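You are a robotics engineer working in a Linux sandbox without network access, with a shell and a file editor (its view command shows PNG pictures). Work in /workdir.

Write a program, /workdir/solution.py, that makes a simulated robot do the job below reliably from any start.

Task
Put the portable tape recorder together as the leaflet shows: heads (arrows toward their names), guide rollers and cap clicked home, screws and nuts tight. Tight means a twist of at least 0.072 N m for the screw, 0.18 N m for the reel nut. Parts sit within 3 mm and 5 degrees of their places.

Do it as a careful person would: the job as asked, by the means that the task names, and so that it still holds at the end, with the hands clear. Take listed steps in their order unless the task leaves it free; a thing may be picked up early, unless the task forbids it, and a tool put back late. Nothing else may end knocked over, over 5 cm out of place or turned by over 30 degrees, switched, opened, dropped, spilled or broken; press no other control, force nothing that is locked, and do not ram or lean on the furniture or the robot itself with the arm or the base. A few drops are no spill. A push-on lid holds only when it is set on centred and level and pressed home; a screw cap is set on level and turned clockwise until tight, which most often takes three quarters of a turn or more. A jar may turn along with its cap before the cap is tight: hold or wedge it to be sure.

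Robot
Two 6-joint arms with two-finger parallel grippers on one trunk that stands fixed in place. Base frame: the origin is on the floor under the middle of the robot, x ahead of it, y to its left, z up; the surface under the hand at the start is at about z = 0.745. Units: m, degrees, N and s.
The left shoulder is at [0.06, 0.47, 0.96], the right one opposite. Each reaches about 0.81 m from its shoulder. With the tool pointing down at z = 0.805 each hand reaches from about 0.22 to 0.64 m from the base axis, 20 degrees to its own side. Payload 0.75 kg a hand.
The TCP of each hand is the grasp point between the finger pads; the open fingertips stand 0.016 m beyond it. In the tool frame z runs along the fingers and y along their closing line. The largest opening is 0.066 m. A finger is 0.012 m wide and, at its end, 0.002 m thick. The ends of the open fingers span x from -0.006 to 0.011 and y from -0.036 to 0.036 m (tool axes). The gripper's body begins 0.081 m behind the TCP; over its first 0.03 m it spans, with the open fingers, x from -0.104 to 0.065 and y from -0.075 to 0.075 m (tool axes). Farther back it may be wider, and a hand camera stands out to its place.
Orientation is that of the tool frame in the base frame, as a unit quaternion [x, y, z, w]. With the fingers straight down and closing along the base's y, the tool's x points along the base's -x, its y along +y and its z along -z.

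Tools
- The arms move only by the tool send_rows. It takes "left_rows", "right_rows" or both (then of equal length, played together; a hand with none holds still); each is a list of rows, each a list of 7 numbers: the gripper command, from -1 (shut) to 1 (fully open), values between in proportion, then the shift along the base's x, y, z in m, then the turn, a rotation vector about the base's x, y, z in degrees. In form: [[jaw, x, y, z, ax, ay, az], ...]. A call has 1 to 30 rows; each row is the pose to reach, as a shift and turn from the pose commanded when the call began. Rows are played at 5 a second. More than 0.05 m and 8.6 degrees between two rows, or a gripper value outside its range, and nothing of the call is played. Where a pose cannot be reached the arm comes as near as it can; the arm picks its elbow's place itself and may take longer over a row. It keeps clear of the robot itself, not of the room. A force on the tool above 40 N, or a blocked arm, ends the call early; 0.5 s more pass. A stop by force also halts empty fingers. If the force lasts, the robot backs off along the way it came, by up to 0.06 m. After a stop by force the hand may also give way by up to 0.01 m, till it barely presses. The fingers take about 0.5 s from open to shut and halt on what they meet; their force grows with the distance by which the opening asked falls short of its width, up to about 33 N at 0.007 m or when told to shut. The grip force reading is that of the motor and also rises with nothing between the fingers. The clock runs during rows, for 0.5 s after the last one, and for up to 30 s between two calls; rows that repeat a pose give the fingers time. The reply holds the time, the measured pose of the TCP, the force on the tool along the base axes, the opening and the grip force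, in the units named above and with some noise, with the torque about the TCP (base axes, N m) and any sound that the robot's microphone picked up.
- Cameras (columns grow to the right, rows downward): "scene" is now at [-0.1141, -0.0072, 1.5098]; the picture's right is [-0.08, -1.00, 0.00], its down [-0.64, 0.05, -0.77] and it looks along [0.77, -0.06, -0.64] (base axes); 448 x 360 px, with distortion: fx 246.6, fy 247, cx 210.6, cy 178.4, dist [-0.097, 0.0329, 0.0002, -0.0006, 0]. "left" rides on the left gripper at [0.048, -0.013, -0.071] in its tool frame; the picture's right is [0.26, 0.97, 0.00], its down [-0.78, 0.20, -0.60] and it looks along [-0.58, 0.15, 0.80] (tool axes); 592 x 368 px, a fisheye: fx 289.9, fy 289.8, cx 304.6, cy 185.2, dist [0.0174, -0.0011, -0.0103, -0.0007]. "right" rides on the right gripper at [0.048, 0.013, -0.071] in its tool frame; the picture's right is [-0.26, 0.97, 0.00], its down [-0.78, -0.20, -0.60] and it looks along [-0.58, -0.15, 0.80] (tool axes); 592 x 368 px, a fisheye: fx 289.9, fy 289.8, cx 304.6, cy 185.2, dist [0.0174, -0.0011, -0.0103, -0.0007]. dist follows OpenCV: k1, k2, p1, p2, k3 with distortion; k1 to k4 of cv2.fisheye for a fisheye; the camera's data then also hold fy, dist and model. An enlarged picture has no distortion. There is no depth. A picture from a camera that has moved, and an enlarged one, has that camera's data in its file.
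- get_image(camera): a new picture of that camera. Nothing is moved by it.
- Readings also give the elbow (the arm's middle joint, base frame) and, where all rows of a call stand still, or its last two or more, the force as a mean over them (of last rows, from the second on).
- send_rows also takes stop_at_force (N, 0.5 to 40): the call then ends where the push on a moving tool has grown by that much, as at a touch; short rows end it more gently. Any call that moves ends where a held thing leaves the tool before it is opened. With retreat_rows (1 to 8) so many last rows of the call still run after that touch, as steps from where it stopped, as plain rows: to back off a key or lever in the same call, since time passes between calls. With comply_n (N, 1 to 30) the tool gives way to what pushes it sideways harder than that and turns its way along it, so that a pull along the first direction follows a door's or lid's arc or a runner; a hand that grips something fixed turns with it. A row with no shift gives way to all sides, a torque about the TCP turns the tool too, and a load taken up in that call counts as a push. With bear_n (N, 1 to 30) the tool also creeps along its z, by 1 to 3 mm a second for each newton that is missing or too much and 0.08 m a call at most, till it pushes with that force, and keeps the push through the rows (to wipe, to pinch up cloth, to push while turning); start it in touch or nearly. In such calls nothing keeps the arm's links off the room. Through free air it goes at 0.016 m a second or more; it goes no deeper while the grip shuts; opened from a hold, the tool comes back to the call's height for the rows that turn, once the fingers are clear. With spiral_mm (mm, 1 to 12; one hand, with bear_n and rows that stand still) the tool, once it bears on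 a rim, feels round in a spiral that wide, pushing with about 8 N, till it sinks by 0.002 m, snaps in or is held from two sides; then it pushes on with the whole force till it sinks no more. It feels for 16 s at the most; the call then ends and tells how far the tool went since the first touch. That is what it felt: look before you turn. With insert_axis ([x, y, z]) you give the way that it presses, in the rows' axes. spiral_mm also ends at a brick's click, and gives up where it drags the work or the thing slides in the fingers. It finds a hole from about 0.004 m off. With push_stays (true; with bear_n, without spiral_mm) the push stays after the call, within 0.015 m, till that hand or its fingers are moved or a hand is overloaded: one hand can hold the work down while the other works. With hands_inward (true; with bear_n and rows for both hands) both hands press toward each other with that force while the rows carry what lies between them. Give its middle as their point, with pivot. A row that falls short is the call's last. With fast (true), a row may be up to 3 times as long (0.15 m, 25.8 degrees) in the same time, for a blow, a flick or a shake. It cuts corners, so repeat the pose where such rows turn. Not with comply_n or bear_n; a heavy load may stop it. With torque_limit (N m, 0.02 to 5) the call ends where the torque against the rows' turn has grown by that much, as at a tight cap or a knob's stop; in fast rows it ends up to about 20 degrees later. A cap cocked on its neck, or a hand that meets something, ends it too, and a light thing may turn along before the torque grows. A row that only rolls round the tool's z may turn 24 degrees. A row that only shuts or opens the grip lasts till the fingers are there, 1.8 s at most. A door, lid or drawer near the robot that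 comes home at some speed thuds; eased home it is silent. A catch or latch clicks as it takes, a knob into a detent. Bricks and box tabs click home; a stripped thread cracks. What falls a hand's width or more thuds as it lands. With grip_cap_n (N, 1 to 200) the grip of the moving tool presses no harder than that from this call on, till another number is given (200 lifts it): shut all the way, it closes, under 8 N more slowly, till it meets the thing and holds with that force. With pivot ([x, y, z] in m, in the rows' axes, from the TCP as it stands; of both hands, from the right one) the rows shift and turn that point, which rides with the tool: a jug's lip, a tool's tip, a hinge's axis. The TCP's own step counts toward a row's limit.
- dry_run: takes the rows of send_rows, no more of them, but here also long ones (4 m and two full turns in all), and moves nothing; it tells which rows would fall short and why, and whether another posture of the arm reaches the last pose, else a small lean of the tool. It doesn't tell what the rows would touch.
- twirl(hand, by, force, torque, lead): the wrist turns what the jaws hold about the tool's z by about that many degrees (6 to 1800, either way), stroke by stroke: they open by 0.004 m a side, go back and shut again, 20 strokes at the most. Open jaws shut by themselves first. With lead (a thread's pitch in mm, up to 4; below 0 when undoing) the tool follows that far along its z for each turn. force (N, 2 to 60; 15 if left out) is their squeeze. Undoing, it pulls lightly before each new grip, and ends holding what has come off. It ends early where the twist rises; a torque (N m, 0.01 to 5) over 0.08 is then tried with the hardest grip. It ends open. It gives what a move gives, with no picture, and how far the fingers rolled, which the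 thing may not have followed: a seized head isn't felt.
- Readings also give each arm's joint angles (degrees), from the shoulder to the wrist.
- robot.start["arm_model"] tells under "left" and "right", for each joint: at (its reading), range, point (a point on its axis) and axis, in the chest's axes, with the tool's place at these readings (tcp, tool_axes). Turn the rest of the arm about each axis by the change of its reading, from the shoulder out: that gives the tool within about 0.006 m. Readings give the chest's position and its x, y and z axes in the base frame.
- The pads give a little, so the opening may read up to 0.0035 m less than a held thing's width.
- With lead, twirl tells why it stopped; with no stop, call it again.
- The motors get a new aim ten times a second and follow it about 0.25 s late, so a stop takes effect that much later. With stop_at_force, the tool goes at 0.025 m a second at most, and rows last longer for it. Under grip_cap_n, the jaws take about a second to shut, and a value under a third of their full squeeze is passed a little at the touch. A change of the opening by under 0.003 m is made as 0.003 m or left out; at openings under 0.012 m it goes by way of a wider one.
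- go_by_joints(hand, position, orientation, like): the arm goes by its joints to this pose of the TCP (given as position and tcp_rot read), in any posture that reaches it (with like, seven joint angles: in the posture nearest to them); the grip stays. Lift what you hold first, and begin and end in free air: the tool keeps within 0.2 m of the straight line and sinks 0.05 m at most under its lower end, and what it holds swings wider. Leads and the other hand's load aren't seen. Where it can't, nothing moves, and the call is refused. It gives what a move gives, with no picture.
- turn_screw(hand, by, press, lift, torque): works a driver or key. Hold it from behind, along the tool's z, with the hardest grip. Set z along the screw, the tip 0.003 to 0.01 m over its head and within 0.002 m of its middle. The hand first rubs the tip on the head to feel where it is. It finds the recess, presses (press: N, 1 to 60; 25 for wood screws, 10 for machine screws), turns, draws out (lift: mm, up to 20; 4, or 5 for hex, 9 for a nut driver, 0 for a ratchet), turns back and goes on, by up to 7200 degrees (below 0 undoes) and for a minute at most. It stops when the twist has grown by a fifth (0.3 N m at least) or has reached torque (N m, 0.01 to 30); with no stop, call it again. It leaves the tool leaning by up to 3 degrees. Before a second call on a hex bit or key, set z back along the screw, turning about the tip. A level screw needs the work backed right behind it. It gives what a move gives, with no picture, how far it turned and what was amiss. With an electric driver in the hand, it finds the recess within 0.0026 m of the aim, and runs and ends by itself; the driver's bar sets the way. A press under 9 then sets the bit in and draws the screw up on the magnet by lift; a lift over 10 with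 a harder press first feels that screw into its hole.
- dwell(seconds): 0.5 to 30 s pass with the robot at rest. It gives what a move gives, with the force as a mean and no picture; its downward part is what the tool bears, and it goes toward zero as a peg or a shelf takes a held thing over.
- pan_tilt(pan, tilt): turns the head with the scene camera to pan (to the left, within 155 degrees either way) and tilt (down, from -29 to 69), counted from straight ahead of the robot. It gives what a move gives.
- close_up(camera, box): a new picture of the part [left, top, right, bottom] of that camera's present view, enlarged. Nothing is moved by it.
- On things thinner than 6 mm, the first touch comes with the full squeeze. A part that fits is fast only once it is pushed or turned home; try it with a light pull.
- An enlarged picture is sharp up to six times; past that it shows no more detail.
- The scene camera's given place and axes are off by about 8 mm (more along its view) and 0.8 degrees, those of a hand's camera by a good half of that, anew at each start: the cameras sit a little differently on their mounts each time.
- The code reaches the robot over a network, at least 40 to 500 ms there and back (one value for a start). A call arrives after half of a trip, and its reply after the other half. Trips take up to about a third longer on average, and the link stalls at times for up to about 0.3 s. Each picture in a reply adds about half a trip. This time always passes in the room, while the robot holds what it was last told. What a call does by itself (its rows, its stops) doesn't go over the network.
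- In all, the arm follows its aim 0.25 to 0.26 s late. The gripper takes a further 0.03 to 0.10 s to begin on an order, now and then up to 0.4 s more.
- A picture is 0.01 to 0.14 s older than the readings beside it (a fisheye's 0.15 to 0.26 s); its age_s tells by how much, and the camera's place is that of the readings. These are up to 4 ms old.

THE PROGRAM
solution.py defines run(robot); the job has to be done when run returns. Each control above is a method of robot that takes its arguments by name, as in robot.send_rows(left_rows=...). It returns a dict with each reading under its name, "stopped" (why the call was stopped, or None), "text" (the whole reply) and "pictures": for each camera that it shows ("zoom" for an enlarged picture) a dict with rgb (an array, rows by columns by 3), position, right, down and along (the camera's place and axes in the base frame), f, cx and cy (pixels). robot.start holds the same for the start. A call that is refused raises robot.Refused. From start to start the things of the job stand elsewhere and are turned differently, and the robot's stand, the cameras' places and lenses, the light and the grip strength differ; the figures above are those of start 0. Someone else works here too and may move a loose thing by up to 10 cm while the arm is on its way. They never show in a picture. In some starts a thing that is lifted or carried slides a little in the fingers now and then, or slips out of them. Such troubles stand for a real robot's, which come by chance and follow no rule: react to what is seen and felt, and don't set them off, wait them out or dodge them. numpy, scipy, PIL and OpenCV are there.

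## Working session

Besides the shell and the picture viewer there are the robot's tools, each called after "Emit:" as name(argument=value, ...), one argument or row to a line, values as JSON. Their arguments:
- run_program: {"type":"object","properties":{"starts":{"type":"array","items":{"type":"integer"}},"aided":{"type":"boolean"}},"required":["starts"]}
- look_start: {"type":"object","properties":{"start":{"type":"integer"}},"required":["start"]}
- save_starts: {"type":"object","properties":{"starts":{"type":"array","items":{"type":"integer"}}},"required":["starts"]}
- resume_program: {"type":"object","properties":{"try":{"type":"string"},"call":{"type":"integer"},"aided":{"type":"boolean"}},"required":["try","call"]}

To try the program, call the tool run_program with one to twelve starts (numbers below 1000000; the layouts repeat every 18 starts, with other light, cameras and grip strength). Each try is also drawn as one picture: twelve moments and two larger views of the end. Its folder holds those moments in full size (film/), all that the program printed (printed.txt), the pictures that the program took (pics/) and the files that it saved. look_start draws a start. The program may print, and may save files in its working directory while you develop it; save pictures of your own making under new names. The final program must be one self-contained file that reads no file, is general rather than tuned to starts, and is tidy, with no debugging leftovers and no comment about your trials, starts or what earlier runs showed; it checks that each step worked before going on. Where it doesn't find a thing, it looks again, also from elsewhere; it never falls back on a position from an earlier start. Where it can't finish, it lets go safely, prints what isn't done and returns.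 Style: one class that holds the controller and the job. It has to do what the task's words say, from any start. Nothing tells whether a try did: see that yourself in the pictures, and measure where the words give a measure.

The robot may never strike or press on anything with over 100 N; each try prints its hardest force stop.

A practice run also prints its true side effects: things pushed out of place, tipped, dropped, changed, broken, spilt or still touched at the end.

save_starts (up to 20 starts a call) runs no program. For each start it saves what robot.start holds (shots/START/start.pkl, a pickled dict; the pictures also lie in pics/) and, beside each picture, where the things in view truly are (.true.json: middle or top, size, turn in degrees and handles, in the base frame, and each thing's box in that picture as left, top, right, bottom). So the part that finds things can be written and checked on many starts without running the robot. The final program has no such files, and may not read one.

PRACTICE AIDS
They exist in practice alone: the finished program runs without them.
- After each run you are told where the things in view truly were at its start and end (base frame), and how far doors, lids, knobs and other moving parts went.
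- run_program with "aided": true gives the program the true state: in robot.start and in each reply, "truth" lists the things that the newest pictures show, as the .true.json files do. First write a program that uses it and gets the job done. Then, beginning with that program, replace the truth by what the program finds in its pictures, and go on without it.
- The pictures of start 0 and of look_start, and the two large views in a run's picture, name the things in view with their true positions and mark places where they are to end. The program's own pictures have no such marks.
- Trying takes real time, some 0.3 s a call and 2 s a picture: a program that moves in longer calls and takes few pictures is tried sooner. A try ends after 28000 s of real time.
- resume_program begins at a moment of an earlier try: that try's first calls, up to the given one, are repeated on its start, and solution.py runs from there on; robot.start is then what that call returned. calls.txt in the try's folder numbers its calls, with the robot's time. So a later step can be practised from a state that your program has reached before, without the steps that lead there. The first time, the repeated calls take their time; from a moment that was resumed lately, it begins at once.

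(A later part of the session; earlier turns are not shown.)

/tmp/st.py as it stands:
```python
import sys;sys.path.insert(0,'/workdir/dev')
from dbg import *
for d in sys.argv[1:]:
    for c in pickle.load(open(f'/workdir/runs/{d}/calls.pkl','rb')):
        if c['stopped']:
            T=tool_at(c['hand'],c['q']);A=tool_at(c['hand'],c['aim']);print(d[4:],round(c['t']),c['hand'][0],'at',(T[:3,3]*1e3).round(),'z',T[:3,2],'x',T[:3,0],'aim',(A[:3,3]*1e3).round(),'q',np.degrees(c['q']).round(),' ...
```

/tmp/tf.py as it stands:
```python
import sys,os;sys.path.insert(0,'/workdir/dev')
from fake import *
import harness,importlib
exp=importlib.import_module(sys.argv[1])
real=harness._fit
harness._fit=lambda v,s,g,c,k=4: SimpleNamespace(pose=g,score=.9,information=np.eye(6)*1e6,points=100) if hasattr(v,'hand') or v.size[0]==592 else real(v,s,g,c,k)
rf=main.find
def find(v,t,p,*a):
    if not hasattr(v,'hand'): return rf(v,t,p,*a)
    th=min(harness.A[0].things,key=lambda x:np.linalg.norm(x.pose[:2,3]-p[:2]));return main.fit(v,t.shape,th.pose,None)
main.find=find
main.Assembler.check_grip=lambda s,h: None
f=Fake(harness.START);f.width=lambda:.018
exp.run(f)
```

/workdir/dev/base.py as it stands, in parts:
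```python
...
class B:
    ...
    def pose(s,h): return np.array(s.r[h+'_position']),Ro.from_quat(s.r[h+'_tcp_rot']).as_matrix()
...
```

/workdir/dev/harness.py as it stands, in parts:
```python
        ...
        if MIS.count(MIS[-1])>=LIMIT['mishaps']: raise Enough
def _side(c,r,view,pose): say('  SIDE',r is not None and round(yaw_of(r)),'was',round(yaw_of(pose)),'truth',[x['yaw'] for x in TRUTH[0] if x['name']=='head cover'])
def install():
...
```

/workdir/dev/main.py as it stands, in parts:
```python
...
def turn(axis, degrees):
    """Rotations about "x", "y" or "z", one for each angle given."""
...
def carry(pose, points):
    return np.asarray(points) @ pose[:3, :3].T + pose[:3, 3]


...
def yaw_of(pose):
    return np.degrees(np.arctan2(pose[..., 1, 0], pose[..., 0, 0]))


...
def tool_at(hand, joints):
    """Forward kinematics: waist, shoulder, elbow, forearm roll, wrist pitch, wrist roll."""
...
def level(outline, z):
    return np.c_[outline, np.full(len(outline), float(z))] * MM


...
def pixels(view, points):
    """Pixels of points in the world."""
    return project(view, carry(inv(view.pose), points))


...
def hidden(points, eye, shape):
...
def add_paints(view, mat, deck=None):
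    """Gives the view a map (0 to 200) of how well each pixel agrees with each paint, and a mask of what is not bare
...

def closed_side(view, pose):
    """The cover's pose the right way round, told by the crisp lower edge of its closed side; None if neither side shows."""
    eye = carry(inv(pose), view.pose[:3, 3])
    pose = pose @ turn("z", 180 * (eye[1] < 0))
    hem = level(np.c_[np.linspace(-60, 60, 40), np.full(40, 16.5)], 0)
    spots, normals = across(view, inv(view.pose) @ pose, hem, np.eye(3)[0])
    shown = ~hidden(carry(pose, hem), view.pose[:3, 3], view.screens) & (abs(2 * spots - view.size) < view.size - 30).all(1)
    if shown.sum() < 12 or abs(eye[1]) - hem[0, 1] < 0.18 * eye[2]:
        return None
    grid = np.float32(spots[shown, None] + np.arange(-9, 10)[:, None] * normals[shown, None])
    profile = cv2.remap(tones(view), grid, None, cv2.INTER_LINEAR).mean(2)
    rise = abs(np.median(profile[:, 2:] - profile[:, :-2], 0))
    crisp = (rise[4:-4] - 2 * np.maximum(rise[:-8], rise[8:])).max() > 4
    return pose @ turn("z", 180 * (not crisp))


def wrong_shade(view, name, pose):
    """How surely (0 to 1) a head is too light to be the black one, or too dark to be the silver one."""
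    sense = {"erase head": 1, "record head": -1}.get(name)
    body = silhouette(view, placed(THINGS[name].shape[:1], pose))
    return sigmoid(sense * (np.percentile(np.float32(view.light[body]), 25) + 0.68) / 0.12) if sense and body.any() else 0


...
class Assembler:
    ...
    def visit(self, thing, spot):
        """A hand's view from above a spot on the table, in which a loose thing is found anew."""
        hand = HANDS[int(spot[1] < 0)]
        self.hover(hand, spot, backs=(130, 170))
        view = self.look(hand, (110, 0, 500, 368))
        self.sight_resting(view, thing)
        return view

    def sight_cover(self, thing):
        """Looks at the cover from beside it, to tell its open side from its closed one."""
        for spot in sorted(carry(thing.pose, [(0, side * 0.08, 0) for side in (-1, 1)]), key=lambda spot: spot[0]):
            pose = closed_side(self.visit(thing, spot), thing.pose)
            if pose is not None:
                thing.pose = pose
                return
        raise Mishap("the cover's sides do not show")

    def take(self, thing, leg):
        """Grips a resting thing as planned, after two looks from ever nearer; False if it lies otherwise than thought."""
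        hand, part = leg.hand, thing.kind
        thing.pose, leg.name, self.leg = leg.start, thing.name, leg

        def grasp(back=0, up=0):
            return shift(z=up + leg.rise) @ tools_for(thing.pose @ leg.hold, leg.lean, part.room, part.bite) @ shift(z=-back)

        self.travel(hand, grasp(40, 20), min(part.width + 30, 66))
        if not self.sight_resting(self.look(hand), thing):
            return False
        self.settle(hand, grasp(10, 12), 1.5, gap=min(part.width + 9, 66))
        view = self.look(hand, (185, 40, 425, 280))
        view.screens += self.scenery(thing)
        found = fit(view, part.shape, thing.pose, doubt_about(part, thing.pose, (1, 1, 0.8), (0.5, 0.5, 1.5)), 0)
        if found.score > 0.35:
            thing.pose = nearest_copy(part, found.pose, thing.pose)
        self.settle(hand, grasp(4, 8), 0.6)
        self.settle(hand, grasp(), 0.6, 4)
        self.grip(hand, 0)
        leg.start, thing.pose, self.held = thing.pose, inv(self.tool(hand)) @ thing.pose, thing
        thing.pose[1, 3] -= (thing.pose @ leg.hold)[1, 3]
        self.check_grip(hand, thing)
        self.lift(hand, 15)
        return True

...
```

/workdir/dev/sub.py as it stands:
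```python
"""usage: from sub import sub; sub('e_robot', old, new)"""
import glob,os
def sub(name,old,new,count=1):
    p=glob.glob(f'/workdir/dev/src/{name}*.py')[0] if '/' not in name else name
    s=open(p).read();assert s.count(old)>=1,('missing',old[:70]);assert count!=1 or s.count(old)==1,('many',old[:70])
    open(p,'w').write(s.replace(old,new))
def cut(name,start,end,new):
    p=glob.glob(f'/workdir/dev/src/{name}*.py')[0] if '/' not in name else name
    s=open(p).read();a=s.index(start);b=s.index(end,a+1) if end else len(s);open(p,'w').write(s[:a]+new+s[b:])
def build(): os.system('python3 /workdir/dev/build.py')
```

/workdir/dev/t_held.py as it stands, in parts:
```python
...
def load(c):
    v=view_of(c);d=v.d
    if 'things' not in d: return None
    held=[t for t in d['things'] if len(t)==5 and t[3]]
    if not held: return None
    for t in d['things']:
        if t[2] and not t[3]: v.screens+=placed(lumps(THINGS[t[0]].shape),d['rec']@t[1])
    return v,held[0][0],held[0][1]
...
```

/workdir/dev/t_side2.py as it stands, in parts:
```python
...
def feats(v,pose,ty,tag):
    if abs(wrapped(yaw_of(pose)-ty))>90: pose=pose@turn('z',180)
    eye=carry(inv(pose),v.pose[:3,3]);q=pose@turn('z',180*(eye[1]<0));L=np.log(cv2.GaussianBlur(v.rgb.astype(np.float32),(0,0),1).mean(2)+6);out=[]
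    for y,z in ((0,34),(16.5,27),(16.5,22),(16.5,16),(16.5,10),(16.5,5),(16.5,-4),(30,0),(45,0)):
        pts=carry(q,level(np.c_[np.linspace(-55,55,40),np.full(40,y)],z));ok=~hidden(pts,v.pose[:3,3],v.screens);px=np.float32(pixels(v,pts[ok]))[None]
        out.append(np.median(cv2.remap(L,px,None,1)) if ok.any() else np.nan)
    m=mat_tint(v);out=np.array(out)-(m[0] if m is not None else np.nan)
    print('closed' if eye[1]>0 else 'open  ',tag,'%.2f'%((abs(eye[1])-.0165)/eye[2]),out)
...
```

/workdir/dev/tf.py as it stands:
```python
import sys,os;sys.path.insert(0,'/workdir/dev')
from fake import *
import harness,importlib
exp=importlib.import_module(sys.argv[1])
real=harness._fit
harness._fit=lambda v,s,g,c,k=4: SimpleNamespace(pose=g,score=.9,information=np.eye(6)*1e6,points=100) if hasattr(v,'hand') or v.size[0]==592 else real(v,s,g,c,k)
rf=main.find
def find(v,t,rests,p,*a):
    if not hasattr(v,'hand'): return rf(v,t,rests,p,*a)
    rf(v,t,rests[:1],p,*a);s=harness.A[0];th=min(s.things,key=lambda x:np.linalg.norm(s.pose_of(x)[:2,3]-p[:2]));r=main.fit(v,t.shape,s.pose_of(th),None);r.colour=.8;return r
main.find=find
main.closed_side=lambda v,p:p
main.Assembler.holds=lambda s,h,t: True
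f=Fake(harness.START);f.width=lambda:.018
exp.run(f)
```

```bash
cd /workdir/dev; python3 - <<'EOF'
from sub import *
cut('c_vision','def closed_side(','def wrong_shade','''def closed_side(view, pose):
    """How strongly a view tells that the cover lies as its pose says (above 0) or the other way round (below 0).
    Its closed side darkens downward; its open side is darker, and darkest at the top."""
    eye = carry(inv(pose), view.pose[:3, 3])
    side = np.c_[np.linspace(-55, 55, 40), np.full(40, 16.5 * np.sign(eye[1]))]
    points = carry(pose, np.vstack([level(side, z) for z in (27, 22, 10, 5)]))
    spots = pixels(view, points)
    shown = (~hidden(points, view.pose[:3, 3], view.screens) & (abs(2 * spots - view.size) < view.size).all(1)).reshape(4, -1).all(0)
    if shown.sum() < 12 or abs(eye[1]) - 16.5 * MM < 0.15 * eye[2]:
        return 0
    light = cv2.remap(np.float32(view.light), np.float32(spots).reshape(4, -1, 2), None, cv2.INTER_LINEAR)
    upper, lower = np.median(light[:2, shown]), np.median(light[2:, shown])
    return np.sign(eye[1]) * (upper - lower + 0.15 * upper + 0.15)


''')
cut('e_robot','        for spot in sorted(carry(thing.pose, [(0, side * 0.08','    def take(self','''        evidence = 0
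        for spot in sorted(carry(thing.pose, [(0, side * 0.09, 0) for side in (-1, 1)]), key=lambda spot: spot[0]):
            if abs(evidence) < 0.08:
                evidence += closed_side(self.visit(thing, spot), thing.pose)
        thing.pose = thing.pose @ turn("z", 180 * (evidence < 0))

''')
sub('/workdir/dev/harness.py',"r is not None and round(yaw_of(r)),'was'","r,'was'")
build()
s=open('t_side2.py').read()
s=s.replace("out=np.array(out)-(m[0] if m is not None else np.nan)","add_paints(v,m);out='%.2f'%closed_side(v,pose)");open('t_side2.py','w').write(s)
EOF
sed -i 's/^main.closed_side=.*//' tf.py; python3 t_side2.py | sort | awk '{printf "%s %s %s; ", substr($1,1,1),$2,$4}'; echo; cd ../runs; for s in 74 75 77 80 86 87; do echo "-- $s"; grep -E "=====|MEASURE|MISHAP" 027_start$s/log.txt | sed 's/np.float64//g' | cut -c1-120 | tr -s ' ' | grep -v finish; done
```

```text
c a08 0.09; c a09 0.06; c b29 0.22; c b62 0.10; c hand80 0.08; c hand87 0.17; c hand91 0.19; c hand99 0.15; o a00 0.33; o a01 0.00; o a02 0.23; o a03 0.41; o a04 0.15; o a05 0.26; o a06 0.33; o a07 0.10; o b00 0.35; o b02 0.23; o b03 0.40; o b05 0.19; o b14 0.40; o b19 0.00; o b24 0.07; o b43 0.40; o b48 0.25; o b67 0.53; o hand74 0.25; o hand75 0.33; o hand77 0.30; o hand96 0.09; 
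-- 74
 78 ===== erase head 0 insert
 223 MEASURE erase head True 0.92 [0.4 0.4 1.8] yaw -0.69 tilt 0.33 truth [((1.1), 0.0, 1)]
 223 ===== record head 1 insert
 319 MEASURE record head True 0.79 [0.2 0.1 1.8] yaw 0.17 tilt 2.29 truth [((1.1), 0.0, 2)]
 327 MEASURE record head True 0.81 [0.1 0. 1.2] yaw 0.3 tilt 2.2 truth [((1.1), 0.0, 2)]
 347 MEASURE record head True 0.82 [0.1 0.2 0.5] yaw 0.3 tilt 0.85 truth [((1.1), 0.0, 0)]
 347 ===== playback head 2 insert
 474 MEASURE playback head True 0.76 [-0. -0.1 0.3] yaw 0.22 tilt 0.19 truth [((1.1), -1.0, 0)]
 474 ===== head cover 3 insert
 532 MEASURE head cover True 0.95 [1.4 1.2 1.7] yaw 0.3 tilt 0.25 truth [((0.5), 0.0, 2)]
-- 75
 89 ===== erase head 0 insert
 158 MISHAP erase head: the erase head is not where it was
 167 ===== erase head 0 insert
 244 MEASURE erase head True 0.9 [0.1 0.3 1.7] yaw -0.46 tilt 0.22 truth [((1.1), 0.0, 1)]
 244 ===== record head 1 insert
 366 MEASURE record head True 0.78 [0.1 0.1 2. ] yaw -0.55 tilt 0.5 truth [((1.1), 0.0, 1)]
 366 ===== playback head 2 insert
 465 MEASURE playback head True 0.84 [0.2 0.1 1. ] yaw -0.42 tilt 1.01 truth [((1.1), -1.0, 0)]
 465 ===== head cover 3 insert
 550 MEASURE head cover True 0.94 [-0.9 1.8 -0.1] yaw -0.35 tilt 0.67 truth [((0.5), -1.0, 2)]
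-- 77
 77 ===== erase head 0 insert
 138 MISHAP erase head: stopped in row 4 (left hand): the held thing left the tool; the commanded pose is now the meas
 145 ===== erase head 0 insert
 301 MEASURE erase head True 0.92 [0.2 0.1 2.3] yaw -0.4 tilt 0.36 truth [((1.1), 0.0, 1)]
 301 ===== record head 1 insert
 416 MEASURE record head True 0.8 [ 0.4 -0.2 0.9] yaw -1.61 tilt 2.44 truth [((1.1), -3.0, 3)]
 428 MEASURE record head True 0.85 [ 0.2 -0.3 1. ] yaw -2.74 tilt 2.36 truth [((1.1), -3.0, 3)]
 451 MEASURE record head True 0.86 [-0. -0.2 0.7] yaw -2.69 tilt 0.32 truth [((1.1), -3.0, 0)]
 456 MEASURE record head True 0.86 [-0.2 0. 0.6] yaw -4.23 tilt 0.55 truth [((1.1), -3.0, 0)]
 468 MEASURE record head True 0.88 [-0.1 -0. 0.6] yaw 0.71 tilt 0.79 truth [((1.1), 2.0, 0)]
 468 ===== playback head 2 insert
 566 MEASURE playback head True 0.85 [-0.2 -0. 2.6] yaw -0.25 tilt 0.2 truth [((1.1), 0.0, 2)]
 566 ===== head cover 3 insert
-- 80
 93 ===== erase head 0 insert
 263 MEASURE erase head True 0.72 [-0.3 -0. 1.7] yaw 0.55 tilt 0.39 truth [((1.1), 1.0, 1)]
 263 ===== record head 1 insert
 408 MEASURE record head True 0.89 [0.1 0. 1.6] yaw 0.6 tilt 0.32 truth [((1.1), 1.0, 1)]
 408 ===== playback head 2 insert
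 427 MISHAP playback head: there is no way to bring the playback head to its place
 436 ===== playback head 2 insert
 539 MEASURE playback head True 0.81 [0.2 0.2 1.4] yaw -0.7 tilt 0.81 truth [((1.1), 0.0, 0)]
 539 ===== head cover 3 insert
-- 86
 87 ===== erase head 0 insert
 124 MISHAP erase head: the erase head is not where it was
 132 ===== erase head 0 insert
 302 MEASURE erase head True 0.79 [-0.2 -0. 0.8] yaw -0.17 tilt 0.45 truth [((1.1), 0.0, 1)]
 302 ===== record head 1 insert
 427 MEASURE record head True 0.87 [0.1 0.3 1.6] yaw -10.27 tilt 0.69 truth [((1.1), -10.0, 1)]
 441 MEASURE record head True 0.82 [-0.3 0.2 0.5] yaw -9.12 tilt 0.68 truth [((1.1), -10.0, 1)]
 466 MEASURE record head True 0.8 [-0.3 0.1 0.5] yaw 0.59 tilt 0.81 truth [((1.1), -1.0, 1)]
 466 ===== playback head 2 insert
 528 MISHAP playback head: stopped in row 30 (right hand): the arm was blocked; the commanded pose is now the measured
 534 ===== playback head 2 insert
-- 87
 80 ===== erase head 0 insert
 228 MEASURE erase head True 0.91 [ 0. -0.2 2.5] yaw -10.15 tilt 1.21 truth [((1.1), -10.0, 2)]
 242 MEASURE erase head True 0.77 [-0.3 -0.2 1.6] yaw -10.68 tilt 1.91 truth [((1.1), -10.0, 2)]
 264 MEASURE erase head True 0.82 [-0.2 0.2 1.1] yaw 0.75 tilt 1.23 truth [((1.1), 1.0, 1)]
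 264 ===== record head 1 insert
 389 MEASURE record head True 0.92 [0. 0. 0.7] yaw -0.58 tilt 0.25 truth [((1.1), -1.0, 0)]
 389 ===== playback head 2 insert
 527 MEASURE playback head True 0.88 [ 0. -0.2 0.7] yaw 1.22 tilt 0.41 truth [((1.1), 0.0, 1)]
 527 ===== head cover 3 insert
```

```bash
cd /workdir/runs; show(){ echo "-- $1"; grep -B$3 -A$4 -m$5 "$2" 027_start$1/log.txt | sed 's/np.float64//g' | grep -v "state at\|settle" | cut -c1-210 | tr -s ' '; }; show 75 MISHAP 17 9 1; show 80 MISHAP 8 12 1; show 86 MISHAP 14 9 2; show 137 MISHAP 4 8 1; show 91 MISHAP 3 1 1; python3 /tmp/st.py 027_start86
```

```text
-- 75
 89 TAKE erase head left lean -85 cost 4.43 rise 0.0 last False end [354.6 -22.7 754. ] -93 90 tilts 5 5 cpu 39.7
 118 look left -> v008
 118 rest erase head True 0.75 0.82 moved [0.3 2. 1. ] at [453.2 318.1 755. ] tilt 89.86
 123 look left -> v009
 130 second 0.86 [ 1. -0.4 -0.2 0.1 0.1 0. ]
 132 grip 0 -> 16.7 32.5
 138 look left -> v010
 138 held 0.83 grip at [ 3.7 0. 13.4] slid [0.25 0. 0.03] [-0.2 1.2 0.2] gap 16.7
 143 grip 27 -> 26.6 0.1
 144 TAKE erase head right lean -40 cost 1.91 rise 0.0 last True end [486.9 -20.3 822.3] -81 0 tilts 50 40 cpu 41.21
 158 look right -> v011
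 158 rest erase head NO 0.5 0.42 moved [ 12. -45.9 0.3] at [362. -65.9 754.3] tilt 89.99
 158 MISHAP erase head: the erase head is not where it was
 158 in ['run', 'advance', 'insert', 'fetch', 'take', 'sight_resting', 'sight_resting']
 160 grip 58.0 -> 58.0 0.1
 167 overview [1919 698] -> v012
 167 spot 0.84 [559.2 -58.8 804.1] -81.16
 167 things 0.74 block:1.45 hever:1.27 emeel:1.41 emeel:1.37 reble:1.43 reble:1.32 scver:1.20 guler:1.30 piler:1.31 renut:1.38 renut:1.35 rocap:1.39 screw:1.39 screw:1.30 eread:1.35 reead:1.27 guler:1.25 ca
 167 things 0.81 
 167 SURVEY 19 rec [554.2 -62.4 814.4] -81.09 err [ 1.1 -0.2 0. -2.6 -1.7 -0.3] [-0.6 -0.1 0.2 1.3 -2.5 -3.5] [ 5.3 4.6 -0.1 -0. -0.1 0.1] cpu 59.62 MB 341
 167 ===== erase head 0 insert
-- 80
 408 ===== record head 1 finish
 408 ===== playback head 2 insert
 422 look left -> v032
 422 rest playback head True 0.76 0.68 moved [0.4 1.1 0.1] at [394.2 156.5 754.1] tilt 90.0
 427 look left -> v033
 427 rest playback head True 0.77 0.57 moved [ 0.04 -0.66 -0.08] at [394.2 155.8 754. ] tilt 89.99
 427 MISHAP playback head: there is no way to bring the playback head to its place
 427 in ['run', 'advance', 'insert', 'fetch']
 430 grip 66 -> 65.8 0.1
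 436 overview [1921 692] -> v034
 436 spot 0.81 [542.5 25.9 823.8] -90.05
 436 things 0.74 block:1.47 hever:1.41 emeel:1.40 emeel:1.40 reble:1.51 reble:1.40 scver:1.19 guler:1.29 guler:1.29 piler:1.28 renut:1.39 renut:1.34 rocap:1.32 plead:1.34 caeve:1.22 screw:1.22 screw:1.11
 436 things 0.81 screw:1.06
 436 SURVEY 19 rec [542.7 21.5 814. ] -89.72 err [ 0.01 -0.07 -0.11 -0.78 -0.97 0.43] [ 0.2 0.2 -0.1 -1.3 -0.1 0.3] [ 4.8 -8.9 -0.5 0. -0.1 0.3] cpu 73.76 MB 336
 436 ===== playback head 2 insert
 436 TAKE playback head right lean -55 cost 5.11 rise 0.0 last True end [482.8 5.2 822. ] -90 0 tilts 35 55 cpu 74.69
 468 look right -> v035
 468 rest playback head True 0.82 0.82 moved [1. 1.1 0.9] at [393.9 157.1 755. ] tilt 89.94
-- 86
 70 rec True 0.78 420 [ 7.2 -3.2 -3.6 -1.4 0.6 -0.6]
 79 look right -> v006
 79 fingers True 0.92 153 [ 0.2 0. -0.2 -0.2 -0.1 -0.2]
 79 rec True 0.76 453 [-1.9 -4.3 2. -0.6 0.2 1. ]
 87 look right -> v007
 87 fingers True 0.88 153 [ 0. 0. -0.1 0. -0.1 -0. ]
 87 rec True 0.84 386 [ 0.2 0.6 0.4 0.1 0.3 -0.2]
 87 things 0.74 block:1.45 emeel:1.39 emeel:1.34 reble:1.48 reble:1.34 hever:1.25 scver:1.22 guler:1.37 renut:1.35 renut:1.34 rocap:1.33 plead:1.32 guler:1.25 piler:1.25 caeve:1.23 screw:1.20 reead:1.17 sc
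 87 SURVEY 19 rec [589.1 66.6 814. ] -93.47 err [-0.7 0.1 -0.1 1.2 -1.6 2.9] [ 0.5 0. 0. -2.1 -0.5 0.6] [-3.8 19.5 -0.5 -0. -0.1 0.2] cpu 40.36 MB 311
 87 ===== erase head 0 insert
 87 TAKE erase head left lean 135 cost 9.7 rise 0.0 last False end [430. 310. 763.4] 60 180 tilts 45 45 cpu 41.38
 124 look left -> v008
 124 rest erase head NO 0.38 0.09 moved [31.1 -7. 0.6] at [347.3 167.2 754.6] tilt 90.0
 124 MISHAP erase head: the erase head is not where it was
 124 in ['run', 'advance', 'insert', 'fetch', 'take', 'sight_resting', 'sight_resting']
 126 grip 58.1 -> 58.0 0.1
 132 overview [1922 694] -> v009
 132 spot 0.82 [578.6 65. 805.4] -93.72
 132 things 0.74 block:1.45 emeel:1.39 emeel:1.34 reble:1.49 reble:1.34 hever:1.25 scver:1.22 guler:1.37 renut:1.35 renut:1.35 rocap:1.32 screw:1.28 plead:1.33 piler:1.26 guler:1.25 screw:1.25 caeve:1.23 re
 132 things 0.81 
 132 SURVEY 19 rec [589.1 66.6 814. ] -93.47 err [-0.7 0.1 -0.1 1.2 -1.6 2.9] [ 0.5 0. 0. -2.1 -0.5 0.6] [-3.8 19.5 -0.5 -0. -0.1 0.2] cpu 61.96 MB 343
 132 ===== erase head 0 insert
--
 472 look left -> v035
 472 rest playback head True 0.84 0.64 moved [ 2.8 0.7 -0.3] at [471.5 400. 753.7] tilt 90.01
 477 look left -> v036
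 493 second 0.61 [-0.7 0.2 0.2 -0.1 0.1 -0.2]
 494 grip 0 -> 16.6 32.7
 506 look left -> v037
 506 held 0.65 grip at [ 3.6 0. 13.5] slid [ 0.03 0.01 -0.1 ] [-0.3 -0.7 0.6] gap 16.6
 511 grip 27 -> 26.8 0.2
 513 TAKE playback head right lean -50 cost 2.72 rise 0.0 last True end [528.2 53.5 821.7] -94 0 tilts 40 50 cpu 78.37
 528 !! stopped in row 30 (right hand): the arm was blocked; the commanded pose is now the measured one ['follow', 'g', 'glide', 'travel', 'take']
 528 MISHAP playback head: stopped in row 30 (right hand): the arm was blocked; the commanded pose is now the measured one
 528 in ['run', 'advance', 'insert', 'fetch', 'take', 'travel', 'glide']
 529 grip 57.6 -> 57.7 0.0
 534 overview [1922 694] -> v038
 534 spot 0.81 [578.8 65. 805. ] -93.72
 534 things 0.74 block:1.47 emeel:1.39 emeel:1.34 reble:1.46 reble:1.34 hever:1.24 scver:1.22 guler:1.38 renut:1.34 renut:1.33 rocap:1.31 plead:1.34 piler:1.26 guler:1.26 caeve:1.24 screw:1.23 screw:1.17
 534 SURVEY 19 rec [589.1 65.6 813.6] -93.66 err [-0.7 0.3 -0.2 1. -1.6 3.3] [ 0.5 -0.1 0.3 -2.3 -0.7 0.9] [-2.7 19.6 -0.9 -0. -0.1 0. ] cpu 92.59 MB 343
 534 ===== playback head 2 insert
 534 TAKE playback head right lean -50 cost 4.22 rise 0.0 last True end [528.2 53.5 821.7] -94 0 tilts 40 50 cpu 93.62
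-- 137
 230 TAKE reel nut left lean 30 cost 0.58 rise 0.0 last True end [558.5 67.5 839.8] -11 0 tilts 30 30 cpu 50.5
 238 look left -> v018
 238 rest reel nut NO 0.29 0.0 moved [17.9 21.8 6.1] at [429.6 227.5 758. ] tilt 90.0
 238 MISHAP reel nut: the reel nut is not where it was
 238 in ['run', 'advance', 'insert', 'fetch', 'take', 'sight_resting', 'sight_resting']
 240 grip 66 -> 65.8 0.0
 245 overview [1923 696] -> v019
 245 spot 0.79 [530.8 -7.6 811.4] -90.87
 245 things 0.74 block:1.51 hever:1.26 emeel:1.37 reble:1.41 scver:1.17 guler:1.35 guler:1.32 renut:1.35 renut:1.34 screw:1.37 screw:1.28 plead:1.27 reead:1.33 rocap:1.25 piler:1.20 eread:1.15 caeve:1.15
 245 SURVEY 19 rec [514.6 -3.4 814.8] -91.49 err [ 0.1 0. -0.3 -0.5 0.4 -3.2] [-1.4 -0.3 0. 3.3 1.4 -0.8] [ -4. -13.3 0.3 0. -0. -0.6] cpu 65.37 MB 292
 245 ===== reel nut 15 insert
-- 91
 261 MEASURE screw True 0.53 [-0. 0.1 3.7] yaw -0.11 tilt 1.23 truth [((4.5), 170.0, 0)]
 261 ===== screw 5 finish
 261 MISHAP screw: the screw cannot be gripped on its place
 261 in ['run', 'advance', 'tighten', 'plan_stroke']
start86 528 r at [ 570. -367. 1014.] z [-0.26  0.47 -0.84] x [-0.21 -0.88 -0.43] aim [ 432. -132.  827.] q [  1.  61.   3.  36. 127. -61.] F [ 7. -0.  4.]
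```

```bash
cd /workdir/dev; grep -E "##|REFUSED|!!" ../runs/027*/log.txt | grep -v "heard: snap" | cut -c9-220 | head -20; python3 - <<'EOF'
from dbg import *
C=pickle.load(open('/workdir/runs/027_start86/calls.pkl','rb'))
for c in C:
    if c['hand']=='right' and 462<c['t']<560:
        f=lambda q:(tool_at('right',q)[:3,3]*1e3).round()
        print(round(c['t']),c['n'],c['caller'][1:4],f(c['aim0']),np.degrees(c['aim0']).round(),np.degrees(c['q0']).round(),'->',f(c['aim']),np.degrees(c['aim']).round(),np.degrees(c['q']).round())
s=pickle.load(open('/workdir/shots/0/start.pkl','rb'));print([j['range'] for j in s['arm_model']['right']['joints']] if 'joints' in s['arm_model']['right'] else s['arm_model']['right'])
EOF
```

```text
027_start77/log.txt:   138   !! stopped in row 4 (left hand): the held thing left the tool; the commanded pose is now the measured one ['follow', 'g', 'glide', 'travel', 'put_down']
027_start80/log.txt:   477   ## 271 ['right hand out of reach, approached as far as the arm can: row 3 (row 3: joint 2 at its end (1 is at the shoulder); short by 0.004 m and 0.0 degrees)']
027_start86/log.txt:   528   !! stopped in row 30 (right hand): the arm was blocked; the commanded pose is now the measured one ['follow', 'g', 'glide', 'travel', 'take']
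027_start99/log.txt:    66   REFUSED go_by_joints it found no way there; nothing moved
027_start99/log.txt:   460   !! stopped in row 8 (right hand): the held thing left the tool; the commanded pose is now the measured one ['follow', 'g', 'tighten', 'advance', 'g']
027_start99/log.txt:   567   !! stopped in row 11 (right hand): the held thing left the tool; the commanded pose is now the measured one ['follow', 'g', 'tighten', 'advance', 'g']
528 24 ['g', 'glide', 'travel'] [ 200. -680. 1000.] [-56. -19. 121.   0.  78.  -1.] [-53.  58.   3.  -0. 127.   0.] -> [ 432. -132.  827.] [  29.   53.   60.   36.   90. -129.] [  1.  61.   3.  36. 127. -61.]
529 0 ['g', 'let_go', 'recover'] [ 569. -366. 1024.] [  1.  61.   1.  37. 127. -61.] [  1.  61.   3.  36. 127. -61.] -> [ 569. -366. 1024.] [  1.  61.   1.  37. 127. -61.] [  1.  61.   2.  37. 127. -61.]
531 5 ['g', 'let_go', 'recover'] [ 569. -366. 1024.] [  1.  51.  21.  33. 118. -67.] [  1.  61.   2.  37. 127. -61.] -> [ 558. -365. 1055.] [  1.  53.  12.  36. 125. -62.] [  1.  56.   9.  36. 126. -61.]
{'at': [51.66, 15.79, 0.0, 83.78, 0.08, 81.67, 51.34], 'range': [[-175.0, 175.0], [-104.0, 70.0], [0.0, 0.0], [2.0, 178.0], [-175.0, 175.0], [-105.0, 126.0], [-175.0, 175.0]], 'point': [[0.06, -0.47, -0.0481], [0.06, -0.47, 0.0], [0.06, -0.47, 0.0], [0.1462, -0.361, 0.2725], [0.2685, -0.2063, 0.2392], [0.3297, -0.129, 0.2226], [0.3282, -0.1307, 0.1179]], 'axis': [[0.0, 0.0, 1.0], [-0.7843, 0.6203, 0.0], [0.0, 0.0, 0.0], [-0.7843, 0.6203, 0.0], [0.6117, 0.7734, -0.1663], [-0.7842, 0.6205, 0.0013], [-0.0145, -0.0162, -0.9998]], 'slides': [False, False, False, False, False, False, False], 'tcp': [0.3269, -0.1322, 0.0229], 'tool_axes': [[-0.9999, -0.0044, 0.0138], [-0.0046, 0.9999, -0.0161], [-0.0137, -0.0162, -0.9998]]}
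```

```bash
cd /workdir/dev; python3 - <<'EOF'
from dbg import *
for st in (74,75,77,80,86,87,91,96,99,121,137,142):
  C=pickle.load(open(f'/workdir/runs/027_start{st}/calls.pkl','rb'))
  for i,c in enumerate(C):
    if abs(c['aim0']-c['q0']).max()>.15:
      for c in ([x for x in C[:i] if x['hand']==c['hand']][-1:]+[c]):
        f=lambda q:(tool_at(c['hand'],q)[:3,3]*1e3).round()
        print(st,c['hand'],round(c['t']),c['n'],c['caller'][1:4],f(c['aim0']),np.degrees(c['aim0']).round(),f(c['q0']),np.degrees(c['q0']).round(),'->',f(c['aim']),np.degrees(c['q']).round())
EOF
awk '$2>425 && $2<445' ../runs/027_start86/calls.txt; grep -B3 -A3 REFUSED ../runs/027_start99/log.txt | cut -c1-150
```

```text
86 right 430 4 ['g', 'park', 'travel'] [529.  82. 906.] [ 42.  61.  34.  39.  46. 127.] [529.  76. 871.] [ 42.  63.  35.  39.  46. 127.] -> [ 514.   70. 1035.] [ 42.  61.  14.  31.  66. 142.]
86 right 528 24 ['g', 'glide', 'travel'] [ 200. -680. 1000.] [-56. -19. 121.   0.  78.  -1.] [ 374. -887. 1018.] [-53.  58.   3.  -0. 127.   0.] -> [ 432. -132.  827.] [  1.  61.   3.  36. 127. -61.]
86 right 529 0 ['g', 'let_go', 'recover'] [ 569. -366. 1024.] [  1.  61.   1.  37. 127. -61.] [ 570. -367. 1014.] [  1.  61.   3.  36. 127. -61.] -> [ 569. -366. 1024.] [  1.  61.   2.  37. 127. -61.]
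86 right 531 5 ['g', 'let_go', 'recover'] [ 569. -366. 1024.] [  1.  51.  21.  33. 118. -67.] [ 570. -367. 1015.] [  1.  61.   2.  37. 127. -61.] -> [ 558. -365. 1055.] [  1.  56.   9.  36. 126. -61.]
247 426.2 s send_rows
248 427.2 s send_rows
249 427.5 s close_up
250 429.8 s send_rows
251 434.4 s go_by_joints
252 439.6 s send_rows
253 440.6 s send_rows
254 440.9 s close_up
255 442.2 s send_rows
256 443.2 s send_rows
257 444.2 s send_rows
    63 look left -> v004
    63   fingers True 0.92 181 [-0.  0. -0. -0. -0. -0.]
    63   rec True 0.84 398 [ 0.1  0.1  0.3  0.1 -0.4  0.1]
    66   REFUSED go_by_joints it found no way there; nothing moved
    78 look right -> v005
    78   fingers True 0.94 186 [-3.2 -0.  -6.1 -0.1 -0.7  0.2]
    78   rec True 0.83 389 [-4.1  3.8  3.5  0.7  1.5 -1. ]
```

View /workdir/runs/027_start86/film.png

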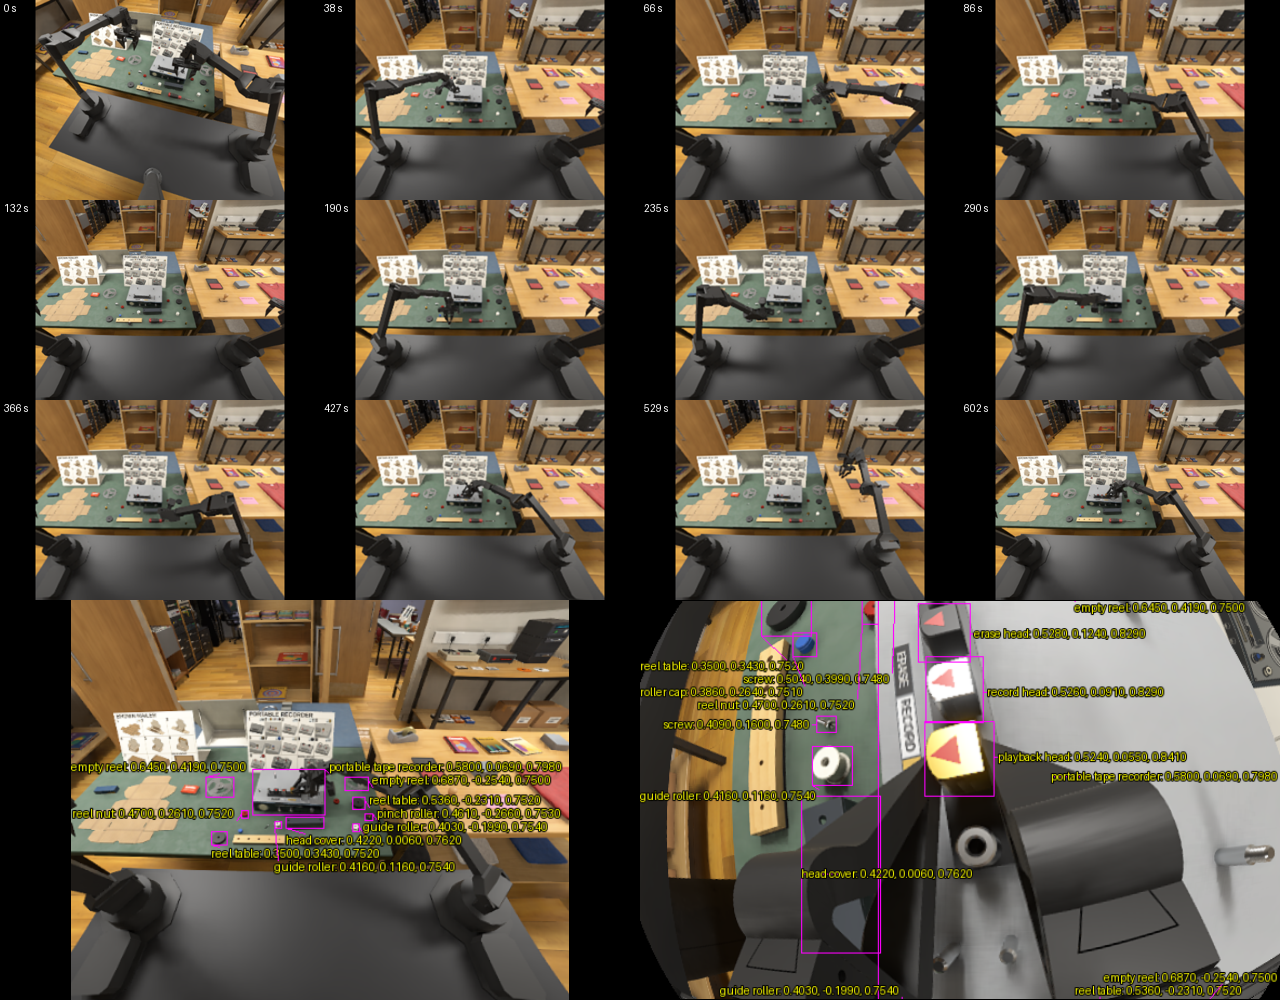

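```bash
cd /workdir/runs; for s in 96 99 137 142; do echo "-- $s"; awk '/STROKE/,0' 027_start$s/log.txt | sed 's/np.float64//g' | awk '/STROKE|MISHAP|END|!!/{print substr($0,1,70)} /MEASURE/{sub(/.*(True|False)/,"");printf "\n M%s\n",$0} /wind/{printf "%s:%s/g%s/Fz%s ", $1,$3,$(NF>0?gp():0),$NF} /creep/{printf "(c%s %s %s %s) ",$4,$5,$6,$7} function gp(i){for(i=1;i<=NF;i++) if($i=="gap") return i+1}' | tr -s ' '; done
```

```text
-- 96
 222 STROKE right -100 cost 2.52 tilt 29.99

 M 0.72 [-0.1 -0.1 4.4] yaw 0.32 tilt 0.5 truth [((4.5), -13.0, 0)]
240:0.066/g7.8/Fz2.] (c2 -2.5 -2.3 -1.2) 248:0.093/g7.8/Fz3.] (c1 1.0 -0.3 -0.1) 255:0.073/g7.8/Fz2.] (c2 -1.2 0.8 -0.4) 264:0.072/g7.8/Fz2.] 
 M 0.65 [-0.1 -0.1 3.2] yaw 0.28 tilt 0.94 truth [((3.5), -55.0, 0)]
(c2 1.6 -0.1 0.6) 273:0.083/g7.8/Fz2.] (c1 -2.1 -0.1 -0.4) 280:0.084/g7.8/Fz4.] (c0 0.6 -0.4 -0.4) 287:0.060/g7.8/Fz4.] (c1 0.2 0.6 1.6) 295:0.062/g7.8/Fz5.] 
 M 0.72 [-0.1 -0.1 2.1] yaw -0.11 tilt 0.74 truth [((2.5), -95.0, 0)]
(c1 0.9 -0.4 0.3) 303:0.089/g7.8/Fz4.] (c2 -1.5 0.7 0.3) 312:0.092/g7.8/Fz5.] (c2 1.8 0.0 0.7) 320:0.105/g7.8/Fz4.] (c0 -0.4 0.2 1.1) 327:0.065/g7.8/Fz6.] 
 M 0.73 [-0.1 -0.1 1.3] yaw -0.45 tilt 0.51 truth [((1.5), -141.0, 0)]
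(c2 0.1 1.2 1.0) 336:0.105/g7.8/Fz4.] (c1 -1.0 -0.2 1.1) 344:0.092/g7.8/Fz6.] (c0 -1.0 0.0 1.4) 351:0.085/g7.8/Fz8.] (c2 1.5 1.2 1.7) 359:0.081/g7.8/Fz7.] 
 M 0.69 [-0. -0.1 0.2] yaw -0.27 tilt 0.48 truth [((0.5), 176.0, 0)]
(c0 -0.0 -0.7 1.3) 367:0.099/g7.8/Fz8.] (c0 -0.3 -0.9 1.2) 374:0.040/g7.8/Fz7.] (c0 -0.7 0.1 1.5) 381:0.075/g7.8/Fz8.] (c0 0.1 0.0 1.4) 388:0.072/g7.8/Fz7.] 
 M 0.82 [-0. -0.1 -0.7] yaw 0.02 tilt 0.28 truth [((-0.5), 132.0, 0)]
(c0 -0.7 -0.3 1.2) 395:0.110/g7.8/Fz7.] (c2 -0.6 1.2 1.4) 404:0.182/g7.8/Fz7.] (c0 -0.2 0.6 1.5) 410:0.206/g7.8/Fz8.] (c0 -0.5 0.2 1.3) 417:0.214/g7.8/Fz8.] 
 M 0.87 [ 0. -0. -1.3] yaw 0.05 tilt 0.33 truth [((-0.5), 23.0, 0)]
 425 END 2 done; mishaps 0 cpu 49.07 MB 291
-- 99
 296 STROKE right -130 cost 1.97 tilt 24.97

 M 0.69 [-0.1 -0. 3.8] yaw 0.33 tilt 0.32 truth [((4.5), -12.0, 0)]
319:0.072/g7.8/Fz2.] (c1 -3.1 -0.1 -1.5) 330:0.099/g7.8/Fz3.] (c0 -0.7 -0.4 -1.2) 339:0.089/g7.8/Fz2.] (c1 1.6 1.0 2.2) 349:0.098/g7.8/Fz3.] 
 M 0.69 [-0.1 -0.1 2.9] yaw -0.14 tilt 0.89 truth [((2.5), -169.0, 0)]
(c0 0.5 0.3 -0.9) 361:0.068/g7.8/Fz4.] (c0 -0.4 -0.4 -0.5) 370:0.094/g7.8/Fz3.] (c1 -1.4 -1.0 -0.3) 380:0.091/g7.8/Fz3.] (c2 1.1 -0.9 -0.2) 391:0.113/g7.8/Fz4.] 
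 M 0.64 [-0.1 -0. 1.6] yaw -0.15 tilt 0.71 truth [((1.5), 38.0, 0)]
(c2 0.6 1.6 1.3) 405:0.114/g7.8/Fz4.] (c0 -0.1 0.8 0.6) 415:0.115/g7.8/Fz4.] (c1 -0.3 -1.3 0.8) 426:0.085/g7.7/Fz7.] (c2 0.8 1.3 1.1) 437:0.041/g7.8/Fz5.] 
 M 0.71 [-0.2 -0. 0.4] yaw -0.17 tilt 1.37 truth [((0.5), -121.0, 0)]
(c0 -0.7 -0.1 0.9) 449:0.098/g7.8/Fz6.] (c2 -0.3 1.0 0.9) 460 !! stopped in row 8 (right hand): the held thing left the too
460:-0.029/g0.0/Fz2.] (c0 -0.1 0.5 0.9) 470:0.098/g7.7/Fz7.] (c2 1.3 0.2 1.1) 482:0.082/g7.7/Fz8.] 
 M 0.83 [-0.1 -0.1 -0.4] yaw -0.01 tilt 0.37 truth [((-0.5), 137.0, 0)]
(c1 0.8 0.6 1.0) 494:0.142/g7.5/Fz9.] (c2 -3.8 4.2 0.9) 506:0.054/g7.3/Fz9.] (c2 -3.6 4.2 0.9) 518:0.094/g7.3/Fz9.] (c2 -3.3 3.8 1.0) 529:0.075/g7.3/Fz9.] 
 M 0.73 [-0. -0. -0.8] yaw 0.16 tilt 0.73 truth [((-0.5), 23.0, 0)]
(c2 -3.4 4.2 0.8) 544:0.101/g7.3/Fz8.] (c2 -3.4 3.6 0.5) 555:0.129/g7.3/Fz8.] (c2 -3.4 4.9 0.8) 567 !! stopped in row 11 (right hand): the held thing left the to
567:-0.030/g0.0/Fz1.] (c2 -3.3 4.1 0.9) 578:0.141/g7.5/Fz8.] 
 M 0.68 [ 0. -0. -0.3] yaw 0.1 tilt 0.53 truth [((-0.5), 20.0, 0)]
 589 END 2 done; mishaps 0 cpu 50.54 MB 291
-- 137
 338 STROKE left -100 cost 2.85 tilt 40.03

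 M 0.52 [ 0.1 -0.3 5.8] yaw -1.54 tilt 3.02 truth []
359:0.094/g25.2/Fz5.] (c1 -1.4 -0.0 -1.4) 366:0.131/g25.2/Fz4.] (c1 0.3 1.2 -2.2) 374:0.124/g25.7/Fz2.] (c2 -1.4 -2.2 2.3) 383:0.088/g25.2/Fz3.] 
 M 0.65 [-0.1 -0.9 4.7] yaw -4.26 tilt 1.54 truth []
(c2 0.9 1.5 -1.1) 393:0.059/g25.2/Fz3.] (c0 0.1 -0.4 -0.3) 400:0.124/g25.7/Fz1.] (c0 -0.0 0.3 -0.4) 407:0.104/g25.7/Fz2.] (c0 0.2 0.4 0.8) 414:0.147/g25.2/Fz4.] 
 M 0.62 [-0.1 -0.9 3.5] yaw -1.43 tilt 1.65 truth []
(c1 0.1 -1.5 -0.2) 424:0.135/g25.2/Fz3.] (c1 0.4 -0.5 2.5) 432:0.109/g25.5/Fz3.] (c2 0.6 1.9 -1.2) 441:0.074/g25.7/Fz4.] (c0 -0.1 0.6 -0.5) 448:0.132/g25.5/Fz4.] 
 M 0.62 [ 0.1 -0.9 2.5] yaw -3.71 tilt 1.66 truth []
(c1 -0.3 -1.2 0.7) 457:0.163/g25.5/Fz4.] (c1 -0.9 0.8 -1.6) 465:0.099/g25.7/Fz4.] (c0 0.3 -0.2 -1.0) 472:0.076/g25.5/Fz2.] (c0 -0.1 -0.2 0.6) 479:0.133/g25.5/Fz4.] 
 M 0.65 [-0. -0.9 1.6] yaw -4.1 tilt 1.67 truth []
(c0 0.2 -0.1 -0.1) 488:0.093/g25.7/Fz5.] (c0 -0.6 -0.5 -0.3) 494:0.140/g25.7/Fz3.] (c2 1.5 1.4 1.2) 503:0.111/g25.2/Fz3.] (c0 -0.9 -0.3 -0.9) 510:0.140/g25.5/Fz3.] 
 M 0.64 [ 0.1 -0.9 0.3] yaw -1.22 tilt 1.77 truth []
(c0 0.4 0.1 0.5) 519:0.114/g25.7/Fz3.] (c1 -0.4 -0.9 -1.1) 527:0.483/g25.5/Fz3.] (c0 0.2 0.6 0.8) 534:0.465/g25.5/Fz3.] (c0 -0.5 0.2 -0.1) 541:0.457/g25.5/Fz2.] 
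 M 0.68 [-0.6 -0.5 -0. ] yaw 0.77 tilt 2.83 truth []
 550 END 3 done; mishaps 1 cpu 76.08 MB 292
-- 142
 334 STROKE left -70 cost 3.91 tilt 45.05

 M 0.58 [0.1 0. 5.6] yaw -0.24 tilt 0.53 truth []
366:0.153/g25.5/Fz5.] (c1 -3.7 1.7 -6.6) 374:0.094/g25.5/Fz5.] (c2 2.8 0.6 -0.8) 382:0.138/g25.5/Fz0.] (c0 -0.3 0.9 -0.5) 388:0.106/g25.8/Fz2.] 
 M 0.72 [ 0.1 -0.2 5.1] yaw 0.36 tilt 1.0 truth []
(c1 -1.0 -0.7 -1.2) 397:0.102/g25.5/Fz1.] (c0 -0.6 0.5 0.5) 404:0.117/g25.5/Fz4.] (c0 -0.2 -0.1 -1.1) 410:0.103/g25.5/Fz2.] (c0 0.5 -0.3 -0.1) 416:0.074/g25.8/Fz1.] 
 M 0.71 [ 0.1 -0.2 4.3] yaw 0.79 tilt 0.85 truth []
(c1 -0.8 -2.1 -0.8) 426:0.101/g25.5/Fz1.] (c2 -0.1 2.1 -1.0) 434:0.115/g25.5/Fz3.] (c0 0.5 0.3 -0.7) 440:0.081/g25.5/Fz2.] (c0 -0.4 0.1 0.7) 446:0.124/g25.8/Fz4.] 
 M 0.74 [ 0.4 -0.7 3.7] yaw 0.14 tilt 1.02 truth []
(c2 -0.7 -1.8 -0.1) 456:0.070/g25.8/Fz2.] (c2 1.3 2.9 -0.9) 465:0.124/g25.5/Fz1.] (c2 -1.5 -2.6 0.4) 473:0.072/g25.5/Fz2.] (c2 1.1 0.7 2.0) 482:0.088/g25.5/Fz2.] 
 M 0.76 [ 0.4 -0.8 3. ] yaw 0.51 tilt 0.99 truth []
(c2 0.6 0.6 -2.8) 492:0.093/g25.8/Fz2.] (c0 -0.5 -0.1 -0.6) 498:0.112/g25.5/Fz2.] (c1 0.1 -0.9 3.8) 505:0.104/g25.5/Fz4.] (c2 0.3 0.4 -2.5) 514:0.126/g25.5/Fz-1.] 
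 M 0.74 [ 0.2 -0.7 2.3] yaw -1.21 tilt 1.02 truth []
(c0 -0.3 0.6 -0.2) 522:0.090/g25.8/Fz3.] (c2 0.6 1.8 -0.5) 530:0.094/g25.8/Fz3.] (c2 -1.6 -3.5 0.7) 539:0.092/g25.1/Fz1.] (c2 2.2 2.0 -2.0) 547:0.116/g25.1/Fz0.] 
 M 0.72 [ 0.3 -0.8 1.5] yaw -1.94 tilt 1.08 truth []
(c2 -0.9 -1.0 2.6) 557:0.097/g25.5/Fz4.] (c0 -0.6 0.6 -0.4) 563:0.102/g25.8/Fz4.] (c0 -0.4 0.1 -0.4) 570:0.109/g25.5/Fz3.] (c0 -0.1 -0.6 -0.6) 576:0.127/g25.5/Fz3.] 
 M 0.71 [ 0.3 -0.7 0.7] yaw -0.46 tilt 1.02 truth []
(c0 -0.9 -0.3 -0.1) 584:0.115/g25.8/Fz3.] (c2 0.9 0.5 0.6) 593:0.161/g25.8/Fz1.] (c2 0.8 -1.2 0.5) 601:0.136/g25.1/Fz1.] 601 END 2 done; mishaps 0 cpu 55.39 MB 310
```

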